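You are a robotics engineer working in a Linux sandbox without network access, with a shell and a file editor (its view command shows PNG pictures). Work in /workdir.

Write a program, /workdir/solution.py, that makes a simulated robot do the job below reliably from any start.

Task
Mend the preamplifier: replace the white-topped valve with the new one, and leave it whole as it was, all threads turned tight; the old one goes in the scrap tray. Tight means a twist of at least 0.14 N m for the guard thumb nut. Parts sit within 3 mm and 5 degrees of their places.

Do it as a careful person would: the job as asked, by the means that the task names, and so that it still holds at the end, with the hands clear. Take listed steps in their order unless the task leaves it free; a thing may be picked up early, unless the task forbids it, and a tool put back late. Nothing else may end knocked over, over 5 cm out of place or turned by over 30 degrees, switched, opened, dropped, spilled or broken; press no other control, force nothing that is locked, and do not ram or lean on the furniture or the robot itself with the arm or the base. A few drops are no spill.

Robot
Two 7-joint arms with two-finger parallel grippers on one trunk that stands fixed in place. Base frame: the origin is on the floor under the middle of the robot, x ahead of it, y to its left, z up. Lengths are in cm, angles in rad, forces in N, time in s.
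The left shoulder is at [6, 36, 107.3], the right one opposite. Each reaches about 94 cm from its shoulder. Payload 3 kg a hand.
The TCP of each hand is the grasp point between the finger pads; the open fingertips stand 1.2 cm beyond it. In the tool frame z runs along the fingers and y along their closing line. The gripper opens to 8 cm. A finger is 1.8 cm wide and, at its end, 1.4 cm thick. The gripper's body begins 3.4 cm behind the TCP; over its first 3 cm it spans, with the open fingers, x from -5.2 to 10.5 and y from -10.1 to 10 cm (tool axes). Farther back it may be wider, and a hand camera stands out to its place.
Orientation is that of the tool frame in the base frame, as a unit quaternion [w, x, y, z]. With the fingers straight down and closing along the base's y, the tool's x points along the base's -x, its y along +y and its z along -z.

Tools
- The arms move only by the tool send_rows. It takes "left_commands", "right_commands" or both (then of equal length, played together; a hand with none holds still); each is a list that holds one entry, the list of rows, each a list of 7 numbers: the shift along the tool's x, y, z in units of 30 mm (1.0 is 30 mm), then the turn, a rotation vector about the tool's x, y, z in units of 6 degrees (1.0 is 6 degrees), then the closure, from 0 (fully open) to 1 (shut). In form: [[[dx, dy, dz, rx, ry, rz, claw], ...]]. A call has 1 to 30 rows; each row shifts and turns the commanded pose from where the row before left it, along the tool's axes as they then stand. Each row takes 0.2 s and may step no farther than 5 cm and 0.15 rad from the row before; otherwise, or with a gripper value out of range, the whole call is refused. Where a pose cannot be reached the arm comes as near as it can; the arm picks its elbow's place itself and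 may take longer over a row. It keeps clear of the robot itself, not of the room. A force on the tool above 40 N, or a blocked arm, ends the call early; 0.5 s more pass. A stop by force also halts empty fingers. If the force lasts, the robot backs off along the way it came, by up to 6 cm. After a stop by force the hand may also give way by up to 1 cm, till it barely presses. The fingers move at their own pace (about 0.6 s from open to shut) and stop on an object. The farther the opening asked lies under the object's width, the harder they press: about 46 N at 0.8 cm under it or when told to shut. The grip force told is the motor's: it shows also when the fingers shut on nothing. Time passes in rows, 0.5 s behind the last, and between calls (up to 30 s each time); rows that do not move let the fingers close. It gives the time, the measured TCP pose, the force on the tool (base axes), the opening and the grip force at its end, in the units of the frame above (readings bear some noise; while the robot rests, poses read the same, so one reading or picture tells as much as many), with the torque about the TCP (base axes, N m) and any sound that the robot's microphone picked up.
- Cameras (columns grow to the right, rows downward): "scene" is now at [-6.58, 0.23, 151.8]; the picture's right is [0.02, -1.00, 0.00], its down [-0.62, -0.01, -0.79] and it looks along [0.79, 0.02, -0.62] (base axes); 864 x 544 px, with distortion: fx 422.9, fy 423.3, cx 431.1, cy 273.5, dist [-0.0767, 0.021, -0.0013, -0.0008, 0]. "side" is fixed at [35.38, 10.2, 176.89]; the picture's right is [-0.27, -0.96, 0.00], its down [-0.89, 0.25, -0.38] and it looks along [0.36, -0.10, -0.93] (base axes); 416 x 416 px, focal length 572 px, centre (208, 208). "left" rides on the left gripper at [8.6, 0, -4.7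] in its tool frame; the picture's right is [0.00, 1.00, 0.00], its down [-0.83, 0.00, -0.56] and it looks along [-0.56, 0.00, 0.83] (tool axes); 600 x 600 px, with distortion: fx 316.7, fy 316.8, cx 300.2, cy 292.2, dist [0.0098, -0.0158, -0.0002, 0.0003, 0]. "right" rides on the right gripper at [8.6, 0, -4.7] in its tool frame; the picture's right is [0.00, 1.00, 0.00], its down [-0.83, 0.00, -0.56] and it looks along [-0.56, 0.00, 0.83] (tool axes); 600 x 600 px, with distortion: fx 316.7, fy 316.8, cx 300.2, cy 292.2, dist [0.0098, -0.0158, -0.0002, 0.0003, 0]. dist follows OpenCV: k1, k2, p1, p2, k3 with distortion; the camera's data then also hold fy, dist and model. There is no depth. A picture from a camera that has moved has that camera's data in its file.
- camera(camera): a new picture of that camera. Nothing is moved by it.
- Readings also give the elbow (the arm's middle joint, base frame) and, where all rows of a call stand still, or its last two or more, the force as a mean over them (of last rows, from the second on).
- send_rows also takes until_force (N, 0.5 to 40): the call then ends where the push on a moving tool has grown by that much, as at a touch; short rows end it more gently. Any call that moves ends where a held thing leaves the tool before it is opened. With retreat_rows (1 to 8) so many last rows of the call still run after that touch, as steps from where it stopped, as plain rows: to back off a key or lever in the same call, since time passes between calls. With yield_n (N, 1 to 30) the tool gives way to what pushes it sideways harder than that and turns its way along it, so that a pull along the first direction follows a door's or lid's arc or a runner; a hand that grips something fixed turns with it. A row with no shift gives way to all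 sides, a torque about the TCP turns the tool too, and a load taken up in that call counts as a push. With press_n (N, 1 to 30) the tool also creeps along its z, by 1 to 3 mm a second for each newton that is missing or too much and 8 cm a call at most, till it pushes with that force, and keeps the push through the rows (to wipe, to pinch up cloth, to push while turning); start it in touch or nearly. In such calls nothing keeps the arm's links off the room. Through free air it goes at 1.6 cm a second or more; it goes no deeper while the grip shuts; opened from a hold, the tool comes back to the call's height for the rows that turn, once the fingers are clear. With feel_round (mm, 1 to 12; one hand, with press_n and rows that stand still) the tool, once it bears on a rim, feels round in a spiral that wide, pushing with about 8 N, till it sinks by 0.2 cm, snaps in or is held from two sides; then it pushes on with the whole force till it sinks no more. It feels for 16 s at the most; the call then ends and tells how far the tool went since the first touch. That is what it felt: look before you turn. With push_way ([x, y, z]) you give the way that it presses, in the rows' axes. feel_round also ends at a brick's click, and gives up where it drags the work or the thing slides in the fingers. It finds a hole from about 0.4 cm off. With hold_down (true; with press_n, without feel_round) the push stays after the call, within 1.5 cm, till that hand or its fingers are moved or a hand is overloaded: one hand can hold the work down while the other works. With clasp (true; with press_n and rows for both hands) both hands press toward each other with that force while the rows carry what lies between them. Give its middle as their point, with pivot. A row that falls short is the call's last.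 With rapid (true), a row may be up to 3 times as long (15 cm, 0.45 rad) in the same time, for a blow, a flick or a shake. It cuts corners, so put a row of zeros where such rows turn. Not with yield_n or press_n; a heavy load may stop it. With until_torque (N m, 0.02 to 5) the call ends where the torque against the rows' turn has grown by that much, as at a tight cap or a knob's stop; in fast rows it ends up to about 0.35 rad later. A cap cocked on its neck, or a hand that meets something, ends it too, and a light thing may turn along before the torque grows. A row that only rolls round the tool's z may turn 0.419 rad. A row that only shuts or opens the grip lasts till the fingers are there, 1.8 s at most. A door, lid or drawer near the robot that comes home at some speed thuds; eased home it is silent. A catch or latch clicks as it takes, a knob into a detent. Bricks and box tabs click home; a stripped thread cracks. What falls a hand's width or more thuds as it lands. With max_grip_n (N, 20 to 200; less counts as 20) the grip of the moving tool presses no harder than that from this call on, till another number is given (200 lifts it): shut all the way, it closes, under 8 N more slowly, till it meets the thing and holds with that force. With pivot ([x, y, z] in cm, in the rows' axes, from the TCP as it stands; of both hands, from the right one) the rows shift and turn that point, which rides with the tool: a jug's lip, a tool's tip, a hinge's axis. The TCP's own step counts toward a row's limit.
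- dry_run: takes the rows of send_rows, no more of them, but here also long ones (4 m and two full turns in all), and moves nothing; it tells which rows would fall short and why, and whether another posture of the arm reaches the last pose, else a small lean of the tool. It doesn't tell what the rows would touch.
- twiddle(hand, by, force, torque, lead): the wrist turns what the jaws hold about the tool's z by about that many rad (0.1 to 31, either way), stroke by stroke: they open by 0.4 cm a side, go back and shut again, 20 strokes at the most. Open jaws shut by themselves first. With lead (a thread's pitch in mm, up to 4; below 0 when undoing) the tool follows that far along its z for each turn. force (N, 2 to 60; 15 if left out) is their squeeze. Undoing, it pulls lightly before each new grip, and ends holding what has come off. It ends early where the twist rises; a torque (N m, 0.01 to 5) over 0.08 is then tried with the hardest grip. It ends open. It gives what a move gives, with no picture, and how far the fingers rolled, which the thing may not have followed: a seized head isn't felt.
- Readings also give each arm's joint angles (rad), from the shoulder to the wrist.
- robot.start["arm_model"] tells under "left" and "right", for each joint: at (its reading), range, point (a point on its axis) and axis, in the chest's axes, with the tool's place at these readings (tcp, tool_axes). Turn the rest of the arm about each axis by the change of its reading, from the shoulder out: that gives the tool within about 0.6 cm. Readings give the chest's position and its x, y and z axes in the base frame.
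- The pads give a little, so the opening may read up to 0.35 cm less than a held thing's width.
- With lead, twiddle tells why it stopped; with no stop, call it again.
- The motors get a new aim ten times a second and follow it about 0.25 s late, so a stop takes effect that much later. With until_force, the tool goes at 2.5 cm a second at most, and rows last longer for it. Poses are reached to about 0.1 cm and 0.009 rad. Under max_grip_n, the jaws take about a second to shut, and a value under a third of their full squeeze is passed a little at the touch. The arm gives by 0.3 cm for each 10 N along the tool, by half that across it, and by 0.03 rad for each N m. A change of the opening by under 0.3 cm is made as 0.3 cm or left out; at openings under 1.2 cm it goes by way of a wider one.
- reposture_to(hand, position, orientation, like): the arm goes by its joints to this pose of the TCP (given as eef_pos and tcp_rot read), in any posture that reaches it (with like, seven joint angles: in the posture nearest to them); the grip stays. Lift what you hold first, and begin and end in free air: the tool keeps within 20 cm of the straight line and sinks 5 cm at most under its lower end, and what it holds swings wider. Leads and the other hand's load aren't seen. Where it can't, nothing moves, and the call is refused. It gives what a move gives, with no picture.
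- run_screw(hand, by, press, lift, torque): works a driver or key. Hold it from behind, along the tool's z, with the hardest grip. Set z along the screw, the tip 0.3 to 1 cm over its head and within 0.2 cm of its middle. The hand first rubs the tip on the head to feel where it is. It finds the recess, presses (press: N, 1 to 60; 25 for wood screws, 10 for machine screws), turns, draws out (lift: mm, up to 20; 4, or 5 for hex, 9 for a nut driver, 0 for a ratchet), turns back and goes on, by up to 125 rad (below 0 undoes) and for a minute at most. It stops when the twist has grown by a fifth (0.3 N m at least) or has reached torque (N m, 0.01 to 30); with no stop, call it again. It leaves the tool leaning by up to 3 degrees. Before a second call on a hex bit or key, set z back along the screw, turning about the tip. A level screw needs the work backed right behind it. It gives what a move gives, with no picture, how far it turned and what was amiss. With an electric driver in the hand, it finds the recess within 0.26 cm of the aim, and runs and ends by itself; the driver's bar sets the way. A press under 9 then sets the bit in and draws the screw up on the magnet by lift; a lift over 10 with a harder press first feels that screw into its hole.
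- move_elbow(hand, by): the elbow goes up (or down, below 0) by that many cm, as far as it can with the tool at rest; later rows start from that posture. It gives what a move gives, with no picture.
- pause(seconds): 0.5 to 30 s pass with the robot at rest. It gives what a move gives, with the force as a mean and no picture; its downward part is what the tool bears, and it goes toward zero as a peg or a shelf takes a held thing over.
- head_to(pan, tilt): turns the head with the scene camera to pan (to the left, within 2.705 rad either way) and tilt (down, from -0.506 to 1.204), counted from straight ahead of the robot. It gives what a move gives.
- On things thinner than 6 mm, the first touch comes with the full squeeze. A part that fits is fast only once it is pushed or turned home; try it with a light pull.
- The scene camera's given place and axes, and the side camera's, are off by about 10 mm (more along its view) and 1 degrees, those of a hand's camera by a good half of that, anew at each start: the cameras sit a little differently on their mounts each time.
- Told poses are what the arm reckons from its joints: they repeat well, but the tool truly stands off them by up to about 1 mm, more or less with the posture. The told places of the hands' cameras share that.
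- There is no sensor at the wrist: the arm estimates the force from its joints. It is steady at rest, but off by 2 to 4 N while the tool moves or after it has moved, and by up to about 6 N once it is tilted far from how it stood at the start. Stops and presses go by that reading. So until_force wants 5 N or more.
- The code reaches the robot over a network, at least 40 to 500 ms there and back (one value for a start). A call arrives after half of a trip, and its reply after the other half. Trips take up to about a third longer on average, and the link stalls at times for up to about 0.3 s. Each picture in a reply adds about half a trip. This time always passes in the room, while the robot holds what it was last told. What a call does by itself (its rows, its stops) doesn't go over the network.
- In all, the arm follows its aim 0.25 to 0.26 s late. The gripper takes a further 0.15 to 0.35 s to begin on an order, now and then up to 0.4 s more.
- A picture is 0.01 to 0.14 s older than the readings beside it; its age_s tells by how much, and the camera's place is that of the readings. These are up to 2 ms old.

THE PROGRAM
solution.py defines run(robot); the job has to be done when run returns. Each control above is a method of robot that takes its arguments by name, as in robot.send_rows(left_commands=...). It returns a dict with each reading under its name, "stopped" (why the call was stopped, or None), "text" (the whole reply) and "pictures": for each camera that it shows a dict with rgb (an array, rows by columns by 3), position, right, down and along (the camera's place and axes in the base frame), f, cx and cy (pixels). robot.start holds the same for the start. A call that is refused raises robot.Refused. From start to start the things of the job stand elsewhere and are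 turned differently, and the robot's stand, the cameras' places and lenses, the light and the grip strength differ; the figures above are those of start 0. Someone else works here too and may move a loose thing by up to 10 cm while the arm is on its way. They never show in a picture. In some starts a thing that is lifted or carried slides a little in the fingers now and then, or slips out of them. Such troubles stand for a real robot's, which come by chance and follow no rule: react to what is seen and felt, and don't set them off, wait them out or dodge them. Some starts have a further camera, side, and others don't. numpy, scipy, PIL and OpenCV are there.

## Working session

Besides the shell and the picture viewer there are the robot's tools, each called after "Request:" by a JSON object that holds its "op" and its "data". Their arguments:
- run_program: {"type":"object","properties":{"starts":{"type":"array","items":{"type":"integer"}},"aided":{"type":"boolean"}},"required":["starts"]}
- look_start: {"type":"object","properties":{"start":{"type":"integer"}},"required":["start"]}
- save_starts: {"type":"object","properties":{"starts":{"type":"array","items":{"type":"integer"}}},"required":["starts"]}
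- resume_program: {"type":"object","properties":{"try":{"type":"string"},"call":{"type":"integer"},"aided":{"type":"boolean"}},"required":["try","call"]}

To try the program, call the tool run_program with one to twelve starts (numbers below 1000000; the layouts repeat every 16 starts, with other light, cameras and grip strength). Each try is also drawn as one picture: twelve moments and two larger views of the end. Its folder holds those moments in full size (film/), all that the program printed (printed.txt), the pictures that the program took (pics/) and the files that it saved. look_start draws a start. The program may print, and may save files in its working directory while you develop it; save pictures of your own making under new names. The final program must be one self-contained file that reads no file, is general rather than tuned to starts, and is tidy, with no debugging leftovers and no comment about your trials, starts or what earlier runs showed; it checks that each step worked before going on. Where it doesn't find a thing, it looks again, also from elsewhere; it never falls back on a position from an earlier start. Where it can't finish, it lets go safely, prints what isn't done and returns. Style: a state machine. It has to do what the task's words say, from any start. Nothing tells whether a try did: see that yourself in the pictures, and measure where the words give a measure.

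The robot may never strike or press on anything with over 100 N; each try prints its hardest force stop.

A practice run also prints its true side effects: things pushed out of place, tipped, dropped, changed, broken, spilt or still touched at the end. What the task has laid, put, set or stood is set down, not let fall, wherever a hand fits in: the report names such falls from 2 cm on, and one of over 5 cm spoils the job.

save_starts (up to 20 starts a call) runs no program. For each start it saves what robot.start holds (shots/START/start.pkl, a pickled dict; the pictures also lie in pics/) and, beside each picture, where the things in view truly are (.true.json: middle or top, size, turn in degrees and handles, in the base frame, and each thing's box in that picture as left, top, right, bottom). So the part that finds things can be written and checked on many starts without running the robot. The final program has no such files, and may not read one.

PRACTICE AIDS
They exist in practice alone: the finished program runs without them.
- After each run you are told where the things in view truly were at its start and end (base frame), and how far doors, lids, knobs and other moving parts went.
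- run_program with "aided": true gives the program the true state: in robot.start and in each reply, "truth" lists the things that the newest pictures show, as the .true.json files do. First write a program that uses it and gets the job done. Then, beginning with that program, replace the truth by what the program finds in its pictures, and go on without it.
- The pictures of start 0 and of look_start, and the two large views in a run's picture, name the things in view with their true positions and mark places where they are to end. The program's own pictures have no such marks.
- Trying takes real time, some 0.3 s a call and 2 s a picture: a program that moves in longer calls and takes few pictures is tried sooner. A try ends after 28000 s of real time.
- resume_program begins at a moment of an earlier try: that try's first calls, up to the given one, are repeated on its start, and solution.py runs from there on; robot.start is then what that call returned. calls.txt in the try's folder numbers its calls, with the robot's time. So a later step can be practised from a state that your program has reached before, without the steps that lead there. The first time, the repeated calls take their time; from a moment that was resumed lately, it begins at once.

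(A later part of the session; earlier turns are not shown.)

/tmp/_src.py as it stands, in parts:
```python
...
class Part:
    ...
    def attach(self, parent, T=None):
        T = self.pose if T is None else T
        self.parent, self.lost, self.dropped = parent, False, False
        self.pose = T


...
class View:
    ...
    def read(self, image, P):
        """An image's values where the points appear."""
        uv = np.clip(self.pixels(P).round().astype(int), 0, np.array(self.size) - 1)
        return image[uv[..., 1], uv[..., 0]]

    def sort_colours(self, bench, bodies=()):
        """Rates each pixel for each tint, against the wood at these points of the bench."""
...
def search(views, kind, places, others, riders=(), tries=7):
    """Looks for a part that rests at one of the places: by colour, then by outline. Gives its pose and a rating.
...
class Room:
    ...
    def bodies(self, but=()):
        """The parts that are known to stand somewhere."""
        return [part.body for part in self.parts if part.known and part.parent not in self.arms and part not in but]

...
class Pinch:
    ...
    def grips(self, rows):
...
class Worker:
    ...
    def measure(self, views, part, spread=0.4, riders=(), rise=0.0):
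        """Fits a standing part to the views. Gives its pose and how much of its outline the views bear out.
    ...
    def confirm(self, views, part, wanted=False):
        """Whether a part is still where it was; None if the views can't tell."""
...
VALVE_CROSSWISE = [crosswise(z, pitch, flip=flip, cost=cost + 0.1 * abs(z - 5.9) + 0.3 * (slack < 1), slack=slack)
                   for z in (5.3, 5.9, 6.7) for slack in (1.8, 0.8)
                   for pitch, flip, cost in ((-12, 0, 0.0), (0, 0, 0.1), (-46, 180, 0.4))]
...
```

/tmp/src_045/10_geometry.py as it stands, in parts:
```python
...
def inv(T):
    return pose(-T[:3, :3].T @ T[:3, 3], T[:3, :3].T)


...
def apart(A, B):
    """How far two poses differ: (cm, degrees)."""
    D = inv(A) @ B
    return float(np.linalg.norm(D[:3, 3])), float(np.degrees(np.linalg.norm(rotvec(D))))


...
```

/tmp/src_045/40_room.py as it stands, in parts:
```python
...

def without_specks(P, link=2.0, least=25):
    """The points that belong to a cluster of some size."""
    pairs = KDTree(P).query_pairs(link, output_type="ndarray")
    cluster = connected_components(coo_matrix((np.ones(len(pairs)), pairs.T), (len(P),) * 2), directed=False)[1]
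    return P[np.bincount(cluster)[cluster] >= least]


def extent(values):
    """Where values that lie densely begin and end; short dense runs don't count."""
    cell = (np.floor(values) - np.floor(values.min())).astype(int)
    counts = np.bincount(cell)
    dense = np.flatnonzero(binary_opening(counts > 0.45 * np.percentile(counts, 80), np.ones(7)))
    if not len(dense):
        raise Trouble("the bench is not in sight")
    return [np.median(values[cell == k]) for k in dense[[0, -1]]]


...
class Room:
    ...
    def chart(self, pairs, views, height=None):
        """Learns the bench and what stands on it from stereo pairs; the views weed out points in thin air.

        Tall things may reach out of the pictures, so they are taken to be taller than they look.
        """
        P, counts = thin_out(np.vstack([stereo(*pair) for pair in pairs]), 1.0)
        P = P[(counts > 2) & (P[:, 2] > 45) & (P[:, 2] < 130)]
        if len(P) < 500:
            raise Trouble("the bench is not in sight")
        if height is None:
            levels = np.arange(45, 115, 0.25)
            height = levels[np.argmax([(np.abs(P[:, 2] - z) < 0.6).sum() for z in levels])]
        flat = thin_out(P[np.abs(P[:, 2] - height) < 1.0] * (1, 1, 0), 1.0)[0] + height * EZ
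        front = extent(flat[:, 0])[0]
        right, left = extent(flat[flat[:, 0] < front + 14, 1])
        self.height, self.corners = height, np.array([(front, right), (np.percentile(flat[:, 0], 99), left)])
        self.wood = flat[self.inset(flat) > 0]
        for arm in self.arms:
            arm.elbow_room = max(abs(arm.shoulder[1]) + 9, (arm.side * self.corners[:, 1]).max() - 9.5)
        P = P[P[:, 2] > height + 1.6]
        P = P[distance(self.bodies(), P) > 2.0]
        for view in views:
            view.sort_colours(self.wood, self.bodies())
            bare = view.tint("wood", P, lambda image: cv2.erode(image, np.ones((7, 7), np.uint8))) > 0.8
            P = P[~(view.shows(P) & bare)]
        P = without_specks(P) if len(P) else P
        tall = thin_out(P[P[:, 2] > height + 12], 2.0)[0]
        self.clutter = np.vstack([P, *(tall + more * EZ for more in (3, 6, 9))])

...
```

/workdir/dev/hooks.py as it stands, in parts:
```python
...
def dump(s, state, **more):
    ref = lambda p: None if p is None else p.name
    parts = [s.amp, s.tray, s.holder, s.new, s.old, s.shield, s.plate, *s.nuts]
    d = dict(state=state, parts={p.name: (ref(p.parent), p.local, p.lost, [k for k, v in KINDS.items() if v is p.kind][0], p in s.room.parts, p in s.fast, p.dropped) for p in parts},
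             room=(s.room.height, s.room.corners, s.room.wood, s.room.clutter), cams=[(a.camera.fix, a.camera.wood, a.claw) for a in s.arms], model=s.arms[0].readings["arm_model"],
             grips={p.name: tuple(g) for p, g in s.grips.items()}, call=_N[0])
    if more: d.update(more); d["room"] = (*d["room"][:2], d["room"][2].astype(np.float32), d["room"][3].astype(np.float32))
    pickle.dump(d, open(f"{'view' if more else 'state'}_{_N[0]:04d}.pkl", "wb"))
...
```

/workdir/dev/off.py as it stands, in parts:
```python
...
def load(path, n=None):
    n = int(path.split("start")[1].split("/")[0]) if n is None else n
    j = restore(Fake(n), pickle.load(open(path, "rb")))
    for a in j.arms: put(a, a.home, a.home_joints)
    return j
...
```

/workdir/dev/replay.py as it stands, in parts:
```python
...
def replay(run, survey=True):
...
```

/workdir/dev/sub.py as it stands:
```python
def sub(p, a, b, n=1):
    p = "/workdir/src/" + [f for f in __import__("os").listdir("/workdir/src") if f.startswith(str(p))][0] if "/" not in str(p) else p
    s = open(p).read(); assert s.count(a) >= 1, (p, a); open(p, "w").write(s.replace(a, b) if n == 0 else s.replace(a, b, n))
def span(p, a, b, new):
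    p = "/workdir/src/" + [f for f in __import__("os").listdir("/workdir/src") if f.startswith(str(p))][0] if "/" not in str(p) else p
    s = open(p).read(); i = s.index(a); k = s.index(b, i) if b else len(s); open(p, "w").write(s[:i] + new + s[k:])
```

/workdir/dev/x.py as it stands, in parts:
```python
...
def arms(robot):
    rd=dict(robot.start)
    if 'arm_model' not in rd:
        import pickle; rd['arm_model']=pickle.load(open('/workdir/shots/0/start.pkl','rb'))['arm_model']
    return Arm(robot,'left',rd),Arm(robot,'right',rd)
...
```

```bash
cd /workdir; cat > /tmp/r2.py <<'EOF'
exec(open("/workdir/dev/off.py").read())
for d in sorted(glob.glob("/workdir/runs/04[0-3]*")) + sorted(glob.glob("/workdir/runs/03[5-9]*")):
    fs = sorted(glob.glob(d + "/state_*.pkl"))
    ss = [pickle.load(open(f, "rb")) for f in fs[:4]]
    ss = [s for s in ss if s["state"] != "SURVEY"]
    if not ss: continue
    s = ss[0]; h, corners, wood, P = s["room"]; amp = s["parts"]["preamplifier"][1][:3,3]
    out = []
    for link in (4.0,):
        pairs = KDTree(P).query_pairs(link, output_type="ndarray")
        cl = connected_components(coo_matrix((np.ones(len(pairs)), pairs.T), (len(P),) * 2), directed=False)[1]
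        for c in range(cl.max() + 1):
            Q = P[cl == c]
            if Q[:,2].min() > h + 6: out.append(f"n={len(Q)} z{Q[:,2].min()-h:.0f}-{Q[:,2].max()-h:.0f} at{np.round(Q.mean(0)[:2]-amp[:2])}")
    print(d.split("/")[-1], len(P), "|", "; ".join(out))
EOF
OMP_NUM_THREADS=1 timeout 500 python /tmp/r2.py
```

```text
040_start87 6710 | n=39 z22-28 at[ 6. 25.]; n=781 z23-39 at[34.  7.]; n=50 z26-30 at[ 35. -14.]
040_start88 7595 | n=56 z8-15 at[27. 59.]; n=174 z18-30 at[35. 40.]
040_start89 8017 | 
040_start90 8187 | 
040_start92 7890 | 
040_start93 6994 | n=265 z8-25 at[33. 58.]; n=37 z25-28 at[  6. -26.]
040_start94 6790 | n=59 z7-14 at[35. 32.]; n=70 z22-27 at[34. 36.]
040_start95 7548 | 
040_start96 8049 | 
040_start97 7661 | 
040_start98 6859 | 
041_start100 12584 | n=70 z25-39 at[  6. -26.]
041_start101 11625 | 
041_start102 8366 | 
041_start103 11962 | 
041_start104 9081 | n=60 z26-38 at[  3. -28.]
041_start105 11971 | 
041_start106 10653 | 
041_start107 10067 | n=1396 z23-48 at[33.  5.]
041_start108 15449 | 
041_start109 11937 | n=398 z10-34 at[32. 57.]; n=91 z26-39 at[  6. -26.]
041_start110 11942 | 
041_start111 11564 | 
042_start118 12265 | 
042_start134 11584 | 
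043_start112 9427 | n=95 z26-38 at[  6. -26.]
043_start113 10252 | n=87 z17-32 at[33. 48.]
043_start114 12514 | 
043_start115 12965 | 
043_start116 11435 | 
043_start117 12741 | 
043_start119 12042 | n=119 z16-31 at[119.  -2.]; n=64 z21-32 at[ 84. -14.]
043_start120 10267 | 
043_start121 9054 | 
043_start122 12971 | 
043_start123 12307 | n=52 z30-40 at[ 4. 25.]
043_start124 11948 | 
035_start54 8162 | 
037_start48 7055 | 
038_start56 9067 | 
038_start57 7902 | 
038_start58 7064 | 
038_start59 6850 | n=98 z18-24 at[34. 35.]; n=809 z23-38 at[33.  3.]
038_start60 8552 | 
038_start61 8636 | n=196 z9-24 at[33. 58.]
038_start62 8304 | 
038_start63 8734 | 
038_start64 9226 | 
038_start65 6979 | 
038_start66 7055 | 
038_start70 6834 | 
039_start71 6421 | n=250 z9-25 at[32. 57.]
039_start72 7716 | 
039_start73 7679 | 
039_start74 8193 | 
039_start75 6866 | n=600 z8-25 at[33. 34.]
039_start76 5675 | 
039_start77 8380 | 
039_start78 7806 | 
039_start79 8110 | 
039_start80 8919 | 
039_start82 8569 | n=40 z25-29 at[ 13. -25.]
039_start86 6504 | n=37 z8-20 at[33. 62.]
```

```bash
cd /workdir; cat > /tmp/e1.py <<'EOF'
exec(open("dev/sub.py").read())
span(40, "def without_specks", "def extent", '''def clusters(P, link):
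    """For each point, the number of the cluster that it belongs to."""
    pairs = KDTree(P).query_pairs(link, output_type="ndarray")
    return connected_components(coo_matrix((np.ones(len(pairs)), pairs.T), (len(P),) * 2), directed=False)[1]


def without_specks(P, floor):
    """The points of clusters of some size. One that floats high above the floor has to be large to count."""
    cluster = clusters(P, 2.0)
    P = P[np.bincount(cluster)[cluster] >= 25]
    cluster = clusters(P, 5.0)
    return P[np.bincount(cluster, np.where(P[:, 2] < floor + 10, 200, 1))[cluster] >= 200]


''')
sub(40, "P = without_specks(P) if len(P) else P", "P = without_specks(P, height)")
EOF
cat dev/sub.py; python /tmp/e1.py; sed -n 10,35p src/40_room.py
python - <<'EOF'
import re, glob
for f in sorted(glob.glob("/workdir/runs/0[34]*/log.txt")):
    for l in open(f):
        m = re.search(r"(hold|SLIDE) (.*?) move=.*tilt (\S+)/(\S+)", l)
        if m and abs(float(m[3]) - float(m[4])) > 3.5: print(f.split("/")[-2], l.strip()[:150])
EOF
```

```text
def sub(p, a, b, n=1):
    p = "/workdir/src/" + [f for f in __import__("os").listdir("/workdir/src") if f.startswith(str(p))][0] if "/" not in str(p) else p
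    s = open(p).read(); assert s.count(a) >= 1, (p, a); open(p, "w").write(s.replace(a, b) if n == 0 else s.replace(a, b, n))
def span(p, a, b, new):
    p = "/workdir/src/" + [f for f in __import__("os").listdir("/workdir/src") if f.startswith(str(p))][0] if "/" not in str(p) else p
    s = open(p).read(); i = s.index(a); k = s.index(b, i) if b else len(s); open(p, "w").write(s[:i] + new + s[k:])
    return np.column_stack([np.bincount(cell, P[:, k]) for k in range(3)]) / counts[:, None], counts


def clusters(P, link):
    """For each point, the number of the cluster that it belongs to."""
    pairs = KDTree(P).query_pairs(link, output_type="ndarray")
    return connected_components(coo_matrix((np.ones(len(pairs)), pairs.T), (len(P),) * 2), directed=False)[1]


def without_specks(P, floor):
    """The points of clusters of some size. One that floats high above the floor has to be large to count."""
    cluster = clusters(P, 2.0)
    P = P[np.bincount(cluster)[cluster] >= 25]
    cluster = clusters(P, 5.0)
    return P[np.bincount(cluster, np.where(P[:, 2] < floor + 10, 200, 1))[cluster] >= 200]


def extent(values):
    """Where values that lie densely begin and end; short dense runs don't count."""
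    cell = (np.floor(values) - np.floor(values.min())).astype(int)
    counts = np.bincount(cell)
    dense = np.flatnonzero(binary_opening(counts > 0.45 * np.percentile(counts, 80), np.ones(7)))
    if not len(dense):
        raise Trouble("the bench is not in sight")
    return [np.median(values[cell == k]) for k in dense[[0, -1]]]

030_start52 [51 100s]   hold new valve move=[0. 0. 0.] belief ERR [-0.   -0.   -0.26] yaw -51.9/119.0 tilt 0.2/4
035_start54 [261 906s]   hold guard plate move=[0. 0. 0.] belief ERR [-0.03  0.05  0.15] yaw 2.5/-88.0 tilt 0.6/8
040_start87 [256 890s]   hold old valve move=[0. 0. 0.] belief ERR [-0.07 -0.04  0.28] yaw -0.8/-93.0 tilt 0.7/6
040_start90 [48 87s]   hold new valve move=[0. 0. 0.] belief ERR [ 0.7   0.09 -2.22] yaw -4.1/-7.0 tilt 92.4/57
```

```bash
cd /workdir; python - <<'EOF'
import cv2, numpy as np
ims=[cv2.imread(f"runs/046_start125/pics/{n}_left.png") for n in ("060","066","072")]
cv2.imwrite("/tmp/piv.png", np.hstack(ims))
EOF
```

```text
(no output)
```

View /tmp/piv.png

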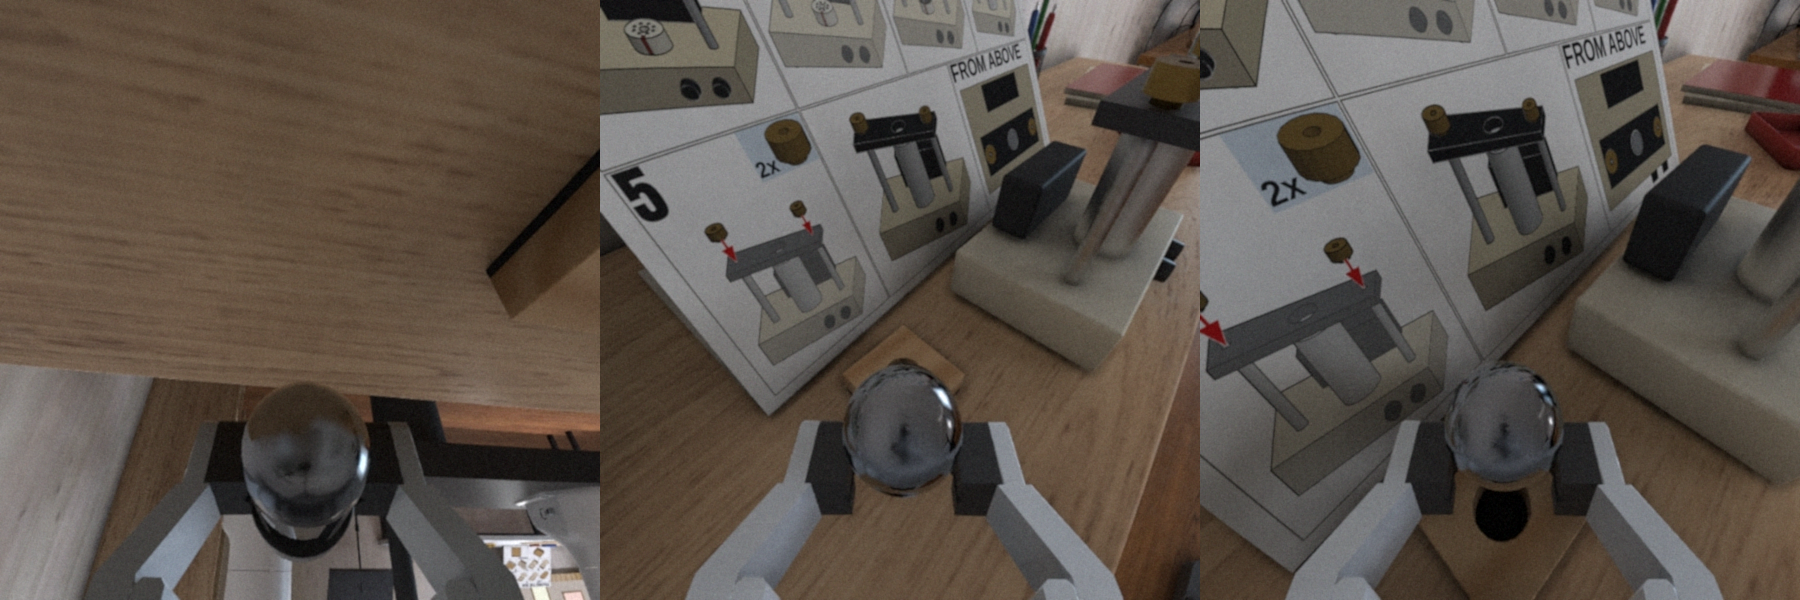

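```bash
cd /workdir; sed -n '/^\[3[89] /,/^\[75 /p' runs/040_start90/log.txt | cut -c1-210 | head -70; ls runs/040_start90 | head -30
```

```text
[38 71s]     l camera   p=[66.85 25.28 84.97] yaw=53.1 lean=18.5 F=[0.8 0.3 0.7] Mz=0.15 gap=4.7 q=[-0.25  0.62  0.39  1.83  0.09  0.88  0.97] cpu=0.0
[38 71s]   measure new valve sup=0.65 d=[-0.04 -0.04  0.  ] at [70.14 29.45 81.73] 52.99 ERR [ 0.07 -0.02  0.05] yaw 53.0/-55.0 tilt 92.4/93
[39 72s]     l send_rows 2  p=[66.87 25.14 85.1 ] yaw=52.6 lean=18.6 F=[0.9 0.7 0.5] Mz=0.11 gap=4.7 q=[-0.24  0.62  0.39  1.83  0.08  0.88  0.96] cpu=0.1
[40 74s]     l send_rows 8 {'until_force': 6.0} p=[66.95 25.15 82.05] yaw=52.6 lean=17.8 F=[-1.8  0.3  1.4] Mz=0.08 gap=4.7 q=[-0.23  0.67  0.37  1.83  0.07  0.82  0.96] cpu=0.0
[41 74s]     l camera   p=[66.95 25.15 82.05] yaw=52.6 lean=17.8 F=[-1.8  0.3  1.4] Mz=0.08 gap=4.7 q=[-0.23  0.67  0.37  1.83  0.07  0.82  0.96] cpu=0.0
[41 74s]   measure new valve sup=0.64 d=[-0.02 -0.04 -0.  ] at [70.12 29.41 81.73] 52.77 ERR [ 0.04 -0.05  0.05] yaw 52.8/-55.0 tilt 92.4/93
[42 76s]     l send_rows 2  p=[66.78 25.16 82.07] yaw=52.0 lean=18.3 F=[-1.   0.1  0.8] Mz=0.16 gap=4.7 q=[-0.23  0.67  0.38  1.83  0.07  0.82  0.95] cpu=0.1
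[43 78s]     l send_rows 1  p=[66.78 25.16 82.07] yaw=52.0 lean=18.3 F=[-1.   0.1  0.6] Mz=0.15 gap=2.67 q=[-0.23  0.67  0.38  1.83  0.07  0.82  0.95] cpu=0.0
[44 80s]     l send_rows 10  p=[66.79 25.15 84.47] yaw=52.0 lean=18.3 F=[-0.1  2.1 -0.1] Mz=0.17 gap=2.67 q=[-0.24  0.62  0.39  1.84  0.08  0.86  0.95] cpu=0.0
[45 81s]     l send_rows 2  p=[66.8  25.14 85.04] yaw=52.0 lean=18.3 F=[-1.   1.  -0.2] Mz=0.13 gap=2.67 q=[-0.24  0.61  0.39  1.84  0.09  0.87  0.95] cpu=0.0
[46 81s]     l camera   p=[66.8  25.14 85.04] yaw=52.0 lean=18.3 F=[-1.   1.  -0.2] Mz=0.13 gap=2.67 q=[-0.24  0.61  0.39  1.84  0.09  0.87  0.95] cpu=0.0
[46 81s]   hold new valve move=[0. 0. 0.] belief ERR [ 0.03 -0.03 -0.01] yaw 45.8/-55.0 tilt 92.4/93
[47 87s]     l send_rows 12  p=[70.12 35.07 86.14] yaw=-0.3 lean=18.3 F=[-0.2  0.9  1.6] Mz=0.16 gap=2.6 q=[-0.32  0.76  0.41  1.51 -0.26  1.25  0.15] cpu=2.7
[48 87s]     l camera   p=[70.12 35.07 86.14] yaw=-0.3 lean=18.3 F=[-0.2  0.9  1.6] Mz=0.16 gap=2.6 q=[-0.32  0.76  0.41  1.51 -0.26  1.25  0.15] cpu=0.0
[48 87s]   hold new valve move=[0. 0. 0.] belief ERR [ 0.7   0.09 -2.22] yaw -4.1/-7.0 tilt 92.4/57
[48 87s]   measure holder sup=0.91 d=[ 0.01 -0.05  0.  ] at [72.83 25.06 80.  ] 33.52 ERR [ 0.13 -0.04  0.  ] yaw 33.5/-56.0 tilt 0.0/0
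[49 89s]     l send_rows 8 {'until_force': 6.0} p=[70.01 35.06 84.63] yaw=-0.5 lean=18.1 F=[-0.2  0.3  1. ] Mz=0.07 gap=2.48 q=[-0.31  0.78  0.41  1.52 -0.26  1.22  0.16] cpu=0.2 stopped in row 5: TOUCH
[50 92s]     l send_rows 11 {'until_force': 6.0} p=[70.08 35.03 83.36] yaw=-0.5 lean=18.6 F=[-0.6  1.   1.9] Mz=0.25 gap=2.42 q=[-0.3   0.81  0.39  1.51 -0.27  1.21  0.16] cpu=0.0 stopped in row 11: TOUCH
[51 94s]     l send_rows 4 {'until_force': 6.0} p=[70.08 35.02 83.36] yaw=-0.5 lean=18.6 F=[-0.7  1.   1.9] Mz=0.25 gap=2.42 q=[-0.3   0.81  0.39  1.51 -0.27  1.21  0.16] cpu=0.0 stopped in row 3: TOUCH
[51 94s] TROUBLE STAND_VALVE: the left hand met something on its way
[52 95s]     l send_rows 4  p=[70.13 35.05 86.12] yaw=-0.5 lean=18.6 F=[-0.5  2.1  0.4] Mz=0.09 gap=2.42 q=[-0.31  0.76  0.4   1.51 -0.25  1.25  0.15] cpu=0.0
[53 98s]     l send_rows 7  p=[70.2  32.41 86.03] yaw=29.5 lean=17.9 F=[0.6 1.7 0. ] Mz=0.17 gap=2.42 q=[-0.29  0.72  0.37  1.59 -0.07  1.12  0.58] cpu=0.7
[54 98s]     l camera   p=[70.2  32.41 86.03] yaw=29.5 lean=17.9 F=[0.6 1.7 0. ] Mz=0.17 gap=2.42 q=[-0.29  0.72  0.37  1.59 -0.07  1.12  0.58] cpu=0.0
[54 98s]   hold new valve move=[0. 0. 0.] belief ERR [ 0.98  0.03 -1.07] yaw 29.3/-88.0 tilt 92.8/93
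[54 98s]   measure holder sup=0.73 d=[-0.    0.02  0.  ] at [72.82 25.07 80.  ] 33.82 ERR [ 0.12 -0.03  0.  ] yaw 33.8/-56.0 tilt 0.0/0
[55 100s]     l send_rows 8 {'until_force': 6.0} p=[70.28 32.43 83.36] yaw=29.5 lean=17.8 F=[2.  0.4 1.5] Mz=0.05 gap=2.42 q=[-0.28  0.76  0.35  1.59 -0.07  1.08  0.57] cpu=0.2 stopped in row 8: TOUCH
[56 102s]     l send_rows 4 {'until_force': 6.0} p=[70.32 32.43 83.36] yaw=29.6 lean=18.2 F=[0.7 0.3 1.5] Mz=0.13 gap=2.42 q=[-0.28  0.77  0.35  1.58 -0.07  1.09  0.57] cpu=0.0 stopped in row 3: TOUCH
[57 103s]     l send_rows 4  p=[70.15 32.44 86.  ] yaw=29.6 lean=18.2 F=[-0.4  1.4  0.5] Mz=0.17 gap=2.42 q=[-0.28  0.72  0.36  1.59 -0.06  1.13  0.57] cpu=0.0
[58 107s]     l send_rows 13  p=[58.3  32.23 99.81] yaw=0.3 lean=9.7 F=[-1.2  0.7 -0.4] Mz=-0.12 gap=2.42 q=[-0.41 -0.05  0.48  2.38  0.04  0.64  0.05] cpu=0.2
[59 107s]     l camera   p=[58.3  32.23 99.81] yaw=0.3 lean=9.7 F=[-1.2  0.7 -0.4] Mz=-0.12 gap=2.42 q=[-0.41 -0.05  0.48  2.38  0.04  0.64  0.05] cpu=0.0
[59 107s]   hold new valve move=[0. 0. 0.] belief ERR [ 0.94  0.03 -1.03] yaw 2.2/-165.0 tilt 120.3/120
[60 110s]     l send_rows 9  p=[ 47.95  36.11 118.32] yaw=-0.1 lean=0.4 F=[0.1 0.6 2. ] Mz=0.08 gap=2.42 q=[-0.43 -0.48  0.35  2.24  0.17  1.36 -0.15] cpu=0.4
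[61 113s]     r send_rows 10  p=[ 58.52 -13.19  99.97] yaw=-0.3 lean=9.8 F=[ 2.1  1.9 -1.3] Mz=-0.05 gap=8.0 q=[-0.21  0.1   0.63  2.21 -0.11  0.68  0.49] cpu=0.0
[62 113s]     r camera   p=[ 58.52 -13.19  99.97] yaw=-0.3 lean=9.8 F=[ 2.1  1.9 -1.3] Mz=-0.05 gap=8.0 q=[-0.21  0.1   0.63  2.21 -0.11  0.68  0.49] cpu=0.0
[62 113s]   measure preamplifier sup=0.64 d=[ 0.03 -0.01  0.  ] at [71.25  9.99 80.  ] 0.10 
[62 113s]   measure scrap tray sup=0.73 d=[ 0.04 -0.05  0.  ] at [ 79.55 -18.27  80.  ] 91.64 ERR [ 0.35 -0.07  0.  ] yaw 91.6/-88.0 tilt 0.0/0
[62 113s]   measure holder sup=0.88 d=[ 0.07 -0.    0.  ] at [72.89 25.07 80.  ] 33.68 
[62 113s] STATE STAND_VALVE
[63 118s]     r send_rows 10  p=[ 47.84 -36.13 118.29] yaw=-0.0 lean=0.4 F=[ 0.6  2.4 -0.4] Mz=0.05 gap=8.0 q=[-0.36 -0.47  0.29  2.24  0.14  1.35 -0.13] cpu=2.0
[64 122s]     l send_rows 15  p=[70.02 35.04 86.02] yaw=-0.5 lean=18.5 F=[-0.9  0.7 -0.1] Mz=0.12 gap=2.42 q=[-0.3   0.76  0.38  1.52 -0.24  1.24  0.14] cpu=0.2
[65 122s]     l camera   p=[70.02 35.04 86.02] yaw=-0.5 lean=18.5 F=[-0.9  0.7 -0.1] Mz=0.12 gap=2.42 q=[-0.3   0.76  0.38  1.52 -0.24  1.24  0.14] cpu=0.0
[65 122s]   hold new valve move=[0. 0. 0.] belief ERR [ 0.96  0.09 -1.05] yaw 3.1/-106.0 tilt 92.2/92
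[65 122s]   measure holder sup=0.85 d=[-0.03 -0.03  0.  ] at [72.87 25.04 80.  ] 33.75 ERR [ 0.17 -0.06  0.  ] yaw 33.7/-56.0 tilt 0.0/0
[66 124s]     l send_rows 8 {'until_force': 6.0} p=[70.07 35.   83.36] yaw=-0.6 lean=18.4 F=[-0.8  2.   2.1] Mz=0.26 gap=2.42 q=[-0.28  0.8   0.37  1.52 -0.25  1.2   0.15] cpu=0.2 stopped in row 8: TOUCH
[67 126s]     l send_rows 4 {'until_force': 6.0} p=[70.07 35.   83.36] yaw=-0.5 lean=18.5 F=[-0.7  2.   2.2] Mz=0.30 gap=2.42 q=[-0.28  0.8   0.37  1.52 -0.25  1.2   0.15] cpu=0.0 stopped in row 3: TOUCH
[67 126s] TROUBLE STAND_VALVE: the left hand met something on its way
[68 127s]     l send_rows 4  p=[69.95 35.05 86.03] yaw=-0.5 lean=18.5 F=[ 0.2 -1.6  0.2] Mz=-0.01 gap=2.42 q=[-0.29  0.75  0.38  1.52 -0.23  1.24  0.14] cpu=0.0
[69 130s]     l send_rows 7  p=[70.29 32.35 86.07] yaw=29.6 lean=18.1 F=[1.9 2.4 0.5] Mz=0.13 gap=2.42 q=[-0.27  0.72  0.34  1.59 -0.04  1.13  0.56] cpu=0.7
[70 130s]     l camera   p=[70.29 32.35 86.07] yaw=29.6 lean=18.1 F=[1.9 2.4 0.5] Mz=0.13 gap=2.42 q=[-0.27  0.72  0.34  1.59 -0.04  1.13  0.56] cpu=0.0
[70 130s]   SLIDE new valve move=[ 0.12  0.   -0.36] belief ERR [ 0.9   0.02 -1.13] yaw 25.8/-85.0 tilt 92.6/93
[70 130s]   measure holder sup=0.76 d=[-0.06  0.02  0.  ] at [72.8  25.06 80.  ] 33.87 ERR [ 0.1  -0.04  0.  ] yaw 33.9/-56.0 tilt 0.0/0
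[71 132s]     l send_rows 9 {'until_force': 6.0} p=[70.3  32.44 83.37] yaw=29.6 lean=18.3 F=[-0.2  2.   3.5] Mz=0.15 gap=2.4 q=[-0.26  0.76  0.33  1.58 -0.05  1.09  0.56] cpu=0.1 stopped in row 8: TOUCH
[72 134s]     l send_rows 6 {'until_force': 6.0} p=[70.29 32.42 83.37] yaw=29.6 lean=18.3 F=[-0.1  1.9  3.6] Mz=0.08 gap=2.4 q=[-0.26  0.76  0.33  1.58 -0.05  1.09  0.56] cpu=0.0 stopped in row 3: TOUCH
[73 135s]     l send_rows 4  p=[70.24 32.33 86.09] yaw=29.6 lean=18.3 F=[ 0.7  1.4 -1.8] Mz=0.05 gap=2.4 q=[-0.26  0.72  0.34  1.58 -0.04  1.13  0.56] cpu=0.0
[74 138s]     l send_rows 11  p=[58.28 32.34 99.88] yaw=0.2 lean=9.9 F=[ 1.4  0.1 -1.3] Mz=0.08 gap=2.4 q=[-0.38 -0.05  0.45  2.38  0.04  0.64  0.04] cpu=0.2
[75 138s]     l camera   p=[58.28 32.34 99.88] yaw=0.2 lean=9.9 F=[ 1.4  0.1 -1.3] Mz=0.08 gap=2.4 q=[-0.38 -0.05  0.45  2.38  0.04  0.64  0.04] cpu=0.0
calls.txt
film
film.png
log.txt
pics
printed.txt
solution.py
state_0000.pkl
state_0034.pkl
state_0062.pkl
state_0078.pkl
state_0108.pkl
state_0147.pkl
state_0163.pkl
state_0179.pkl
state_0203.pkl
state_0225.pkl
state_0241.pkl
state_0243.pkl
state_0279.pkl
state_0304.pkl
state_0321.pkl
state_0342.pkl
state_0364.pkl
state_0384.pkl
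state_0388.pkl
state_0425.pkl
state_0452.pkl
state_0478.pkl
state_0500.pkl
```

```bash
cd /workdir; grep -h -c SLIDE runs/04[0-3]*/log.txt | tr '\n' ' '; echo; grep SLIDE runs/04[0-3]*/log.txt runs/03[89]*/log.txt | sed 's/runs.//; s/.log.txt//' | cut -c1-170 | head -70; sed -n 200,263p src/20_vision.py
```

```text
1 1 3 5 1 1 2 1 0 1 0 1 1 0 0 0 1 1 1 0 3 0 1 1 0 2 1 1 0 2 0 2 0 2 1 3 4 1 
040_start87:[100 543s]   SLIDE right nut move=[-0.01  0.    0.37] belief ERR [-0.17 -0.08 -0.22] yaw 79.9/163.0 tilt 1.1/1
040_start88:[92 191s]   SLIDE new valve move=[-0.24  0.    0.05] belief ERR [0.24 0.02 0.03] yaw -48.2/140.0 tilt 0.1/0
040_start89:[67 139s]   SLIDE new valve move=[-0.35  0.    0.  ] belief ERR [0.04 0.08 0.15] yaw -50.4/121.0 tilt 0.1/0
040_start89:[110 601s]   SLIDE right nut move=[0.01 0.   0.3 ] belief ERR [ 0.01  0.06 -0.17] yaw -130.8/122.0 tilt 2.0/3
040_start89:[113 615s]   SLIDE right nut move=[-0.    0.    0.29] belief ERR [ 0.05 -0.04 -0.19] yaw -89.8/162.0 tilt 0.2/1
040_start90:[70 130s]   SLIDE new valve move=[ 0.12  0.   -0.36] belief ERR [ 0.9   0.02 -1.13] yaw 25.8/-85.0 tilt 92.6/93
040_start90:[75 138s]   SLIDE new valve move=[-0.78  0.    1.36] belief ERR [ 1.06  0.03 -1.48] yaw 1.9/-166.0 tilt 120.5/121
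040_start90:[143 629s]   SLIDE right nut move=[-0.    0.    0.22] belief ERR [ 0.01 -0.02 -0.23] yaw 30.1/-49.0 tilt 0.3/1
040_start90:[159 663s]   SLIDE guard plate move=[0.   0.   0.58] belief ERR [-0.04  0.08 -0.59] yaw 89.5/-1.0 tilt 0.1/0
040_start90:[336 1015s]   SLIDE new valve move=[0.   0.   0.32] belief ERR [ 0.05 -0.28 -0.05] yaw -2.4/-70.0 tilt 93.0/92
040_start91:[202 497s]   SLIDE left nut move=[-0.    0.    0.29] belief ERR [-0.03  0.02 -0.3 ] yaw 128.7/47.0 tilt 1.2/2
040_start92:[272 881s]   SLIDE shield move=[-0.57  0.    0.21] belief ERR [0.14 0.08 0.03] yaw 59.7/-149.0 tilt 0.2/0
040_start93:[72 342s]   SLIDE left nut move=[0.01 0.   0.31] belief ERR [-0.02  0.07 -0.34] yaw -102.5/179.0 tilt 1.8/2
040_start93:[74 347s]   SLIDE left nut move=[-0.    0.    0.23] belief ERR [ 0.01  0.   -0.19] yaw -149.3/132.0 tilt 0.3/0
040_start94:[52 88s]   SLIDE new valve move=[-0.25  0.    0.05] belief ERR [ 0.22 -0.06  0.03] yaw -69.6/103.0 tilt 0.3/1
040_start96:[166 694s]   SLIDE old valve move=[-0.04  0.    0.22] belief ERR [-0.06  0.05 -0.29] yaw -98.6/-175.0 tilt 101.7/102
040_start98:[95 552s]   SLIDE right nut move=[0.   0.   0.25] belief ERR [-0.02 -0.04 -0.21] yaw -90.3/172.0 tilt 0.3/1
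041_start100:[53 89s]   SLIDE new valve move=[-0.24  0.    0.05] belief 
041_start104:[65 138s]   SLIDE new valve move=[-0.45  0.    0.  ] belief 
041_start105:[109 587s]   SLIDE right nut move=[-0.    0.    0.28] belief 
041_start106:[100 408s]   SLIDE left nut move=[ 0.01  0.   -0.28] belief 
041_start108:[72 318s]   SLIDE left nut move=[0.01 0.   0.25] belief 
041_start108:[107 570s]   SLIDE guard plate move=[-0.    0.    0.72] belief 
041_start108:[227 803s]   SLIDE guard plate move=[-0.    0.    0.31] belief 
041_start110:[51 94s]   SLIDE new valve move=[-0.27  0.    0.06] belief 
041_start111:[72 122s]   SLIDE new valve move=[-0.32  0.    0.  ] belief 
042_start134:[68 178s]   SLIDE new valve move=[-0.27  0.   -0.  ] belief 
042_start134:[167 776s]   SLIDE old valve move=[ 0.    0.   -0.24] belief 
043_start112:[51 98s]   SLIDE new valve move=[-0.24  0.    0.05] belief 
043_start113:[146 654s]   SLIDE old valve move=[0.21 0.   0.18] belief 
043_start115:[53 104s]   SLIDE new valve move=[-0.23  0.    0.05] belief 
043_start115:[75 340s]   SLIDE left nut move=[ 0.01  0.   -0.34] belief 
043_start117:[70 160s]   SLIDE new valve move=[-0.26  0.    0.06] belief 
043_start117:[109 604s]   SLIDE right nut move=[ 0.    0.   -0.24] belief 
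043_start120:[66 128s]   SLIDE new valve move=[-0.22  0.    0.05] belief 
043_start120:[86 362s]   SLIDE left nut move=[-0.    0.   -0.31] belief 
043_start121:[128 653s]   SLIDE guard plate move=[-0.    0.    0.47] belief 
043_start122:[48 113s]   SLIDE new valve move=[-0.14  0.    0.28] belief 
043_start122:[243 946s]   SLIDE guard plate move=[0.   0.   0.32] belief 
043_start122:[295 1199s]   SLIDE left nut move=[-0.    0.    0.68] belief 
043_start123:[64 121s]   SLIDE new valve move=[ 0.2   0.   -0.17] belief 
043_start123:[66 128s]   SLIDE new valve move=[0.16 0.   0.16] belief 
043_start123:[143 675s]   SLIDE shield move=[0.   0.   0.56] belief 
043_start123:[244 899s]   SLIDE guard plate move=[0.   0.   0.33] belief 
043_start124:[52 99s]   SLIDE new valve move=[-0.26  0.    0.06] belief 
038_start56:[103 397s]   SLIDE left nut move=[0.   0.   0.22] belief ERR [ 0.02 -0.02 -0.24] yaw 49.5/130.0 tilt 0.5/1
038_start57:[67 168s]   SLIDE new valve move=[-0.22  0.    0.  ] belief ERR [ 0.11 -0.04 -0.15] yaw -50.0/123.0 tilt 0.1/1
038_start58:[64 123s]   SLIDE new valve move=[-0.3   0.    0.06] belief ERR [ 0.22  0.03 -0.04] yaw -57.0/114.0 tilt 0.1/2
038_start58:[70 131s]   SLIDE new valve move=[-0.23  0.    0.05] belief ERR [-0.07  0.03  0.06] yaw -56.7/114.0 tilt 0.2/3
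038_start59:[51 94s]   SLIDE new valve move=[-0.27  0.   -0.  ] belief ERR [ 0.31  0.01 -0.12] yaw -57.3/114.0 tilt 0.1/0
038_start59:[110 606s]   SLIDE guard plate move=[0.   0.   0.62] belief ERR [ 0.01 -0.14 -0.54] yaw 90.2/0.0 tilt 0.1/0
038_start60:[49 88s]   SLIDE new valve move=[-0.22  0.    0.05] belief ERR [ 0.11  0.04 -0.07] yaw -58.8/113.0 tilt 0.1/1
038_start61:[50 104s]   SLIDE new valve move=[-0.24  0.    0.  ] belief ERR [0.32 0.01 0.13] yaw -48.3/124.0 tilt 0.1/1
038_start62:[88 526s]   SLIDE right nut move=[-0.    0.    0.27] belief ERR [-0.05  0.04 -0.18] yaw 0.1/-79.0 tilt 0.2/0
038_start63:[98 222s]   SLIDE new valve move=[-0.28  0.    0.  ] belief ERR [ 0.04 -0.07 -0.02] yaw -66.3/106.0 tilt 0.6/1
038_start65:[55 106s]   SLIDE new valve move=[-0.25  0.    0.  ] belief ERR [-0.01 -0.02 -0.  ] yaw -62.7/143.0 tilt 0.0/1
038_start65:[237 830s]   SLIDE guard plate move=[-0.    0.    0.25] belief ERR [ 0.11  0.08 -0.2 ] yaw -0.3/-90.0 tilt 0.0/0
038_start70:[108 261s]   SLIDE new valve move=[-0.23  0.   -0.  ] belief ERR [ 0.15 -0.04  0.13] yaw -46.6/179.0 tilt 0.5/0
039_start72:[108 393s]   SLIDE left nut move=[-0.01  0.    0.22] belief ERR [-0.07  0.03 -0.21] yaw 49.6/131.0 tilt 1.4/3
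039_start73:[70 142s]   SLIDE new valve move=[-0.26  0.    0.  ] belief ERR [ 0.13 -0.   -0.1 ] yaw -50.5/121.0 tilt 0.3/0
039_start76:[72 317s]   SLIDE left nut move=[0.01 0.   0.3 ] belief ERR [-0.02  0.03 -0.29] yaw -89.8/161.0 tilt 1.2/3
039_start78:[71 329s]   SLIDE left nut move=[-0.    0.   -0.23] belief ERR [0.04 0.05 0.34] yaw -110.6/157.0 tilt 0.7/2
039_start82:[52 105s]   SLIDE new valve move=[-0.22  0.    0.05] belief ERR [ 0.   -0.03  0.01] yaw -72.0/101.0 tilt 0.2/1
039_start86:[137 607s]   SLIDE right nut move=[0.   0.   0.28] belief ERR [-0.02 -0.01 -0.08] yaw -10.2/-88.0 tilt 1.3/0
        score *= floor + (1 - floor) * (shares * seen).sum(0) / np.maximum(seen.sum(0), 1)
    return score


def resemblance(views, kind, T, others, riders=()):
    """The likeness at one pose, from the points that show; None where no view shows most of the part."""
    groups = [(tint, carry(T, P), 0.0) for tint, P in kind.tints.items()]
    views = [view for view in views if view.shows(np.vstack([P for _, P, _ in groups]), others).mean() > 0.7]
    score = 1.0
    for tint, P, floor in groups + [("wood", kind.border(T), 0.35)] if views else ():
        own = [s for s in solids(kind.shapes) if s.distance(carry(inv(T), P)).min() > 0.05]
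        shown = np.concatenate([view.tint(tint, P[view.shows(P, [*others, *riders, (own, T)])]) for view in views])
        score *= floor + (1 - floor) * (float(shown.mean()) if len(shown) else 0.8)
    return score if views else None


def search(views, kind, places, others, riders=(), tries=7):
    """Looks for a part that rests at one of the places: by colour, then by outline. Gives its pose and a rating.

    `riders` are bodies that it carries, in its own frame.
    """
    rest, guesses, best, tried = kind.rest, [], (None, 0.0), []
    middle = places + carry(rest, kind.middle)
    seen = np.array([view.shows(middle, others) for view in views]) & (distance(others, middle) > 0.8)
    near = [view.tint(next(iter(kind.tints)), middle, lambda image: cv2.blur(image, (25, 25))) for view in views]
    keep = (near * seen).sum(0) > 0.06 * seen.sum(0)
    for yaw in kind.yaws if keep.any() else ():
        score = likeness(views, kind, turn(EZ, yaw) @ rest, places[keep], seen[:, keep])
        guesses += [(score[k], places[keep][k], yaw) for k in np.argsort(-score)[:60] if score[k] > 0.12]
    for _, place, yaw in sorted(guesses, key=lambda guess: -guess[0]):
        if len(tried) == tries:
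            break
        if any(np.linalg.norm(place - p) < 1.6 and abs(wrap(yaw - y)) < 25 for p, y in tried):
            continue
        tried.append((place, yaw))
        F = pose(place) @ turn(EZ, yaw)
        bodies = [(shapes, F @ rest @ T) for shapes, T in [(kind.shapes, np.eye(4)), *riders]]
        spread = (0.8, 0.8, 0.6, 9, 9, 10) if kind.propped else (0.8, 0.8, 0, 0, 0, 0 if kind.round else 10)
        move, support = fit(views, bodies, F @ pose(carry(rest, kind.middle)), spread, others)
        alike = resemblance(views, kind, move @ F @ rest, others, [(shapes, move @ T) for shapes, T in bodies[1:]])
        rating = support * (alike or 0.0) ** 0.5 - 0.07 * kind.propped
        if rating > best[1]:
            best = move @ F @ rest, rating
    return best


def stripe(view, T, others):
    """Where the white stripe is on a standing valve's base: degrees round its axis, and how squarely it was seen."""
    angles = np.radians(np.arange(0, 360, 1.5))
    out = np.stack([np.cos(angles), np.sin(angles), 0 * angles], 1)
    P = carry(T, 1.58 * out + np.linspace(1.8, 3.0, 7)[:, None, None] * EZ)
    facing = out @ T[:3, :3].T @ unit((view.eye[:3, 3] - T[:3, 3]) * (1, 1, 0))
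    uv = view.pixels(P).astype(np.float32)
    light = np.median(np.log(cv2.remap(view.rgb.mean(2), uv[..., 0], uv[..., 1], cv2.INTER_LINEAR) + 5), 0)
    seen = (facing > 0.45) & view.shows(P, others).all(0)
    ridge = (light - np.maximum(np.roll(light, 10), np.roll(light, -10))) * seen
    k = ridge.argmax()
    if ridge[k] < 0.25:
        return None, 0.0
    near = np.arange(-7, 8)
    weight = np.maximum(np.take(light, k + near, mode="wrap") - light[k] + 0.6 * ridge[k], 0)
    return 1.5 * (k + near @ weight / weight.sum()), facing[k]
```

```bash
cd /workdir; sed -n 1,75p src/10_geometry.py; cat dev/ds.py; cat > /tmp/r3.py <<'EOF'
exec(open("/workdir/dev/replay.py").read())
j, pic = replay("046_start125")
L = j.arms[0]
v = pic("049_left", 4.55); v.masks.append(j.arms[1].body); v.sort_colours(j.room.wood, j.room.bodies())
print(j.confirm([v], j.new, True))
v2 = pic("052_left", 4.55); j.new.pose = j.measure([v2, v], j.new, 0.12, rise=0.1)[0]
errs = [sum(apart(L.pose, j.new.pose @ g.pose) * np.array([1, .1])) for g in VALVE_CROSSWISE]; k = int(np.argmin(errs)); g = VALVE_CROSSWISE[k]; print(k, errs[k], g.pose)
j.new.attach(L, L.pose @ inv(g.pose)); j.grips[j.new] = g
out = []
for n in ("060", "066", "072"):
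    v = pic(n + "_left", 2.67); out.append((L.pose, v, dict(L.readings)))
import copyreg
pickle.dump(dict(local=j.new.local, k=k, fix=L.camera.fix, wood=L.camera.wood, parts={p.name: p.local for p in j.room.parts}, room=(j.room.height, j.room.corners, j.room.wood, j.room.clutter), fixr=j.arms[1].camera.fix), open("/tmp/125.pkl", "wb"))
EOF
OMP_NUM_THREADS=1 timeout 500 python /tmp/r3.py
```

```text
# ---------------------------------------------------------------- geometry (cm; poses are 4 x 4)

EX, EY, EZ = np.eye(3)


def unit(v):
    return v / np.maximum(np.linalg.norm(v, axis=-1, keepdims=True), 1e-12)


def pose(p=(0, 0, 0), R=np.eye(3)):
    T = np.zeros((*np.broadcast_shapes(np.shape(p)[:-1], np.shape(R)[:-2]), 4, 4))
    T[..., :3, :3], T[..., :3, 3], T[..., 3, 3] = R, p, 1
    return T


def rotation(v):
    """The matrices for rotation vectors."""
    return Rotation.from_rotvec(np.reshape(v, (-1, 3))).as_matrix().reshape(*np.shape(v), 3)


def frame(p, x, y, z):
    """The pose with these axes, squared up."""
    u, _, v = np.linalg.svd(np.array([x, y, z], float).T)
    return pose(p, u @ v)


def shift(x=0.0, y=0.0, z=0.0):
    return pose((x, y, z))


def turn(axis, degrees):
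    return pose(R=rotation(np.multiply.outer(np.radians(degrees), axis)))


def twist(v):
    """The pose for six numbers: a shift and a rotation vector."""
    return pose(v[..., :3], rotation(v[..., 3:]))


def rotvec(R):
    return Rotation.from_matrix(R[:3, :3]).as_rotvec()


def inv(T):
    return pose(-T[:3, :3].T @ T[:3, 3], T[:3, :3].T)


def carry(T, P):
    return np.asarray(P, float) @ T[:3, :3].T + T[:3, 3]


def heading(v):
    return float(np.degrees(np.arctan2(v[1], v[0])))


def wrap(degrees):
    return (degrees + 180.0) % 360.0 - 180.0


def between(a, b):
    """The angle between two directions, in degrees."""
    return float(np.degrees(np.arccos(np.clip(unit(a) @ unit(b), -1, 1))))


def apart(A, B):
    """How far two poses differ: (cm, degrees)."""
    D = inv(A) @ B
    return float(np.linalg.norm(D[:3, 3])), float(np.degrees(np.linalg.norm(rotvec(D))))


def raised(T, dz):
    return shift(z=dz) @ T


def resting(T, P):
# dataset access (dev only)
import glob,json,os
from PIL import Image
np.set_printoptions(suppress=True,precision=2,linewidth=170)
def edges_near(v,uv,n,w): return nearest_edges(slopes(v,uv,n,w)) if len(uv) else (np.zeros(0),np.zeros(0))
def compare(v,bodies,others,w):
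    P,uv,n,g=outline(v,bodies,others); return (P,g,*edges_near(v,uv,n,w))
def pic(path):
    path=path.replace('.png','').replace('.json','')
    d=json.load(open(path+'.json')); d['rgb']=np.array(Image.open(path+'.png').convert('RGB')); return d
class Cam:
    def __init__(s): s.fix=np.eye(4)
def survey(n):
    d=glob.glob(f'/workdir/runs/01[678]_start{n}')[0]; D=json.load(open(d+'/data.json'))
    fs=sorted(f for f in glob.glob(d+'/pics/*.png') if '/000_' not in f); cams={'left':Camera(),'right':Camera()}; out={}
    for f,(tag,h,T,gap) in zip(fs,D['log']):
        out.setdefault(tag+(h[0] if tag=='cal' else ''),[]).append(View(pic(f),cams[h],np.array(T),gap))
    return out,D['seen'],cams
def save(ims,cols,f='/tmp/a.png'):
    h=max(i.shape[0] for i in ims); w=max(i.shape[1] for i in ims); W=np.zeros((h*((len(ims)+cols-1)//cols),w*cols,3),np.uint8)
    for k,i in enumerate(ims): W[k//cols*h:k//cols*h+i.shape[0],k%cols*w:k%cols*w+i.shape[1]]=i if i.ndim==3 else i[...,None]
    Image.fromarray(W).save(f)
def draw(v,bodies,others=(),s=1,crop=None,w=2.5,gain=1.3):
    P,g,off,st=compare(v,bodies,others,w); im=cv2.resize(np.clip(v.rgb*gain,0,255).astype(np.uint8),None,fx=s,fy=s,interpolation=cv2.INTER_CUBIC)
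    for p,o,k in zip(v.pixels(P),off,st): cv2.circle(im,tuple(np.round((p+.5)*s-.5).astype(int).tolist()),1,(0,255,0) if abs(o)<1 and k>6 else (255,0,0),-1)
    if crop is not None and np.ndim(crop)==0:
        c=np.clip(v.pixels(P).mean(0),crop/2,600-crop/2).astype(int) if len(P) else np.array([300,300]); crop=(*(c-crop//2),*(c+crop//2))
    return im if crop is None else im[int(crop[1]*s):int(crop[3]*s),int(crop[0]*s):int(crop[2]*s)]
def dimfit(cases,par,free,widths=(3,2,2),damp=5):
    """cases: [(view, par->bodies, others)]; numeric fit of shape parameters"""
    for w in widths:
        Js=[];rs=[];ws=[]
        for v,f,others in cases:
            def pts(p):
                out=[]
                for sh,T in f(p):
                    loc=carry(inv(T),v.eye[:3,3])
                    for s in sh:
                        for P,D in s.outline(loc,.3): out.append((carry(T,P),D@T[:3,:3].T))
                return out
            A=pts(par); P=np.vstack([a[0] for a in A]); D=np.vstack([a[1] for a in A]); ok=v.shows(P,[*f(par),*others],6)
            if ok.sum()<3: continue
            uv=v.pixels(P[ok]); n=unit(v.pixels(P[ok]+.01*D[ok])-uv)[:,::-1]*(1,-1); off,st=edges_near(v,uv,n,w); J=[]
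            for k in free:
                B=pts({**par,k:par[k]+1e-5}); P2=np.vstack([b[0] if a[0].shape==b[0].shape else a[0] for a,b in zip(A,B)])
                J.append(((v.pixels(P2[ok])-uv)*n).sum(1)/1e-5)
            Js.append(np.array(J).T); rs.append(off); ws.append(np.clip((st-4)/10,0,1))
        J=np.vstack(Js);r=np.concatenate(rs);w0=np.concatenate(ws);x=np.zeros(len(free))
        for it in range(8):
            W=w0/(1+((r-J@x)*(1 if it else .4)/max(.45,w/5))**2)**2
            x=np.linalg.solve(J.T@(J*W[:,None])+np.eye(len(free))*damp,J.T@(W*r))
        for k,d in zip(free,x): par[k]+=d
    return np.median(np.abs(r-J@x)[w0>.5])
True
0 0.37987364898070036 [[ 0.21  0.    0.98 -0.2 ]
 [ 0.   -1.    0.    0.  ]
 [ 0.98  0.   -0.21  5.34]
 [ 0.    0.    0.    1.  ]]
```

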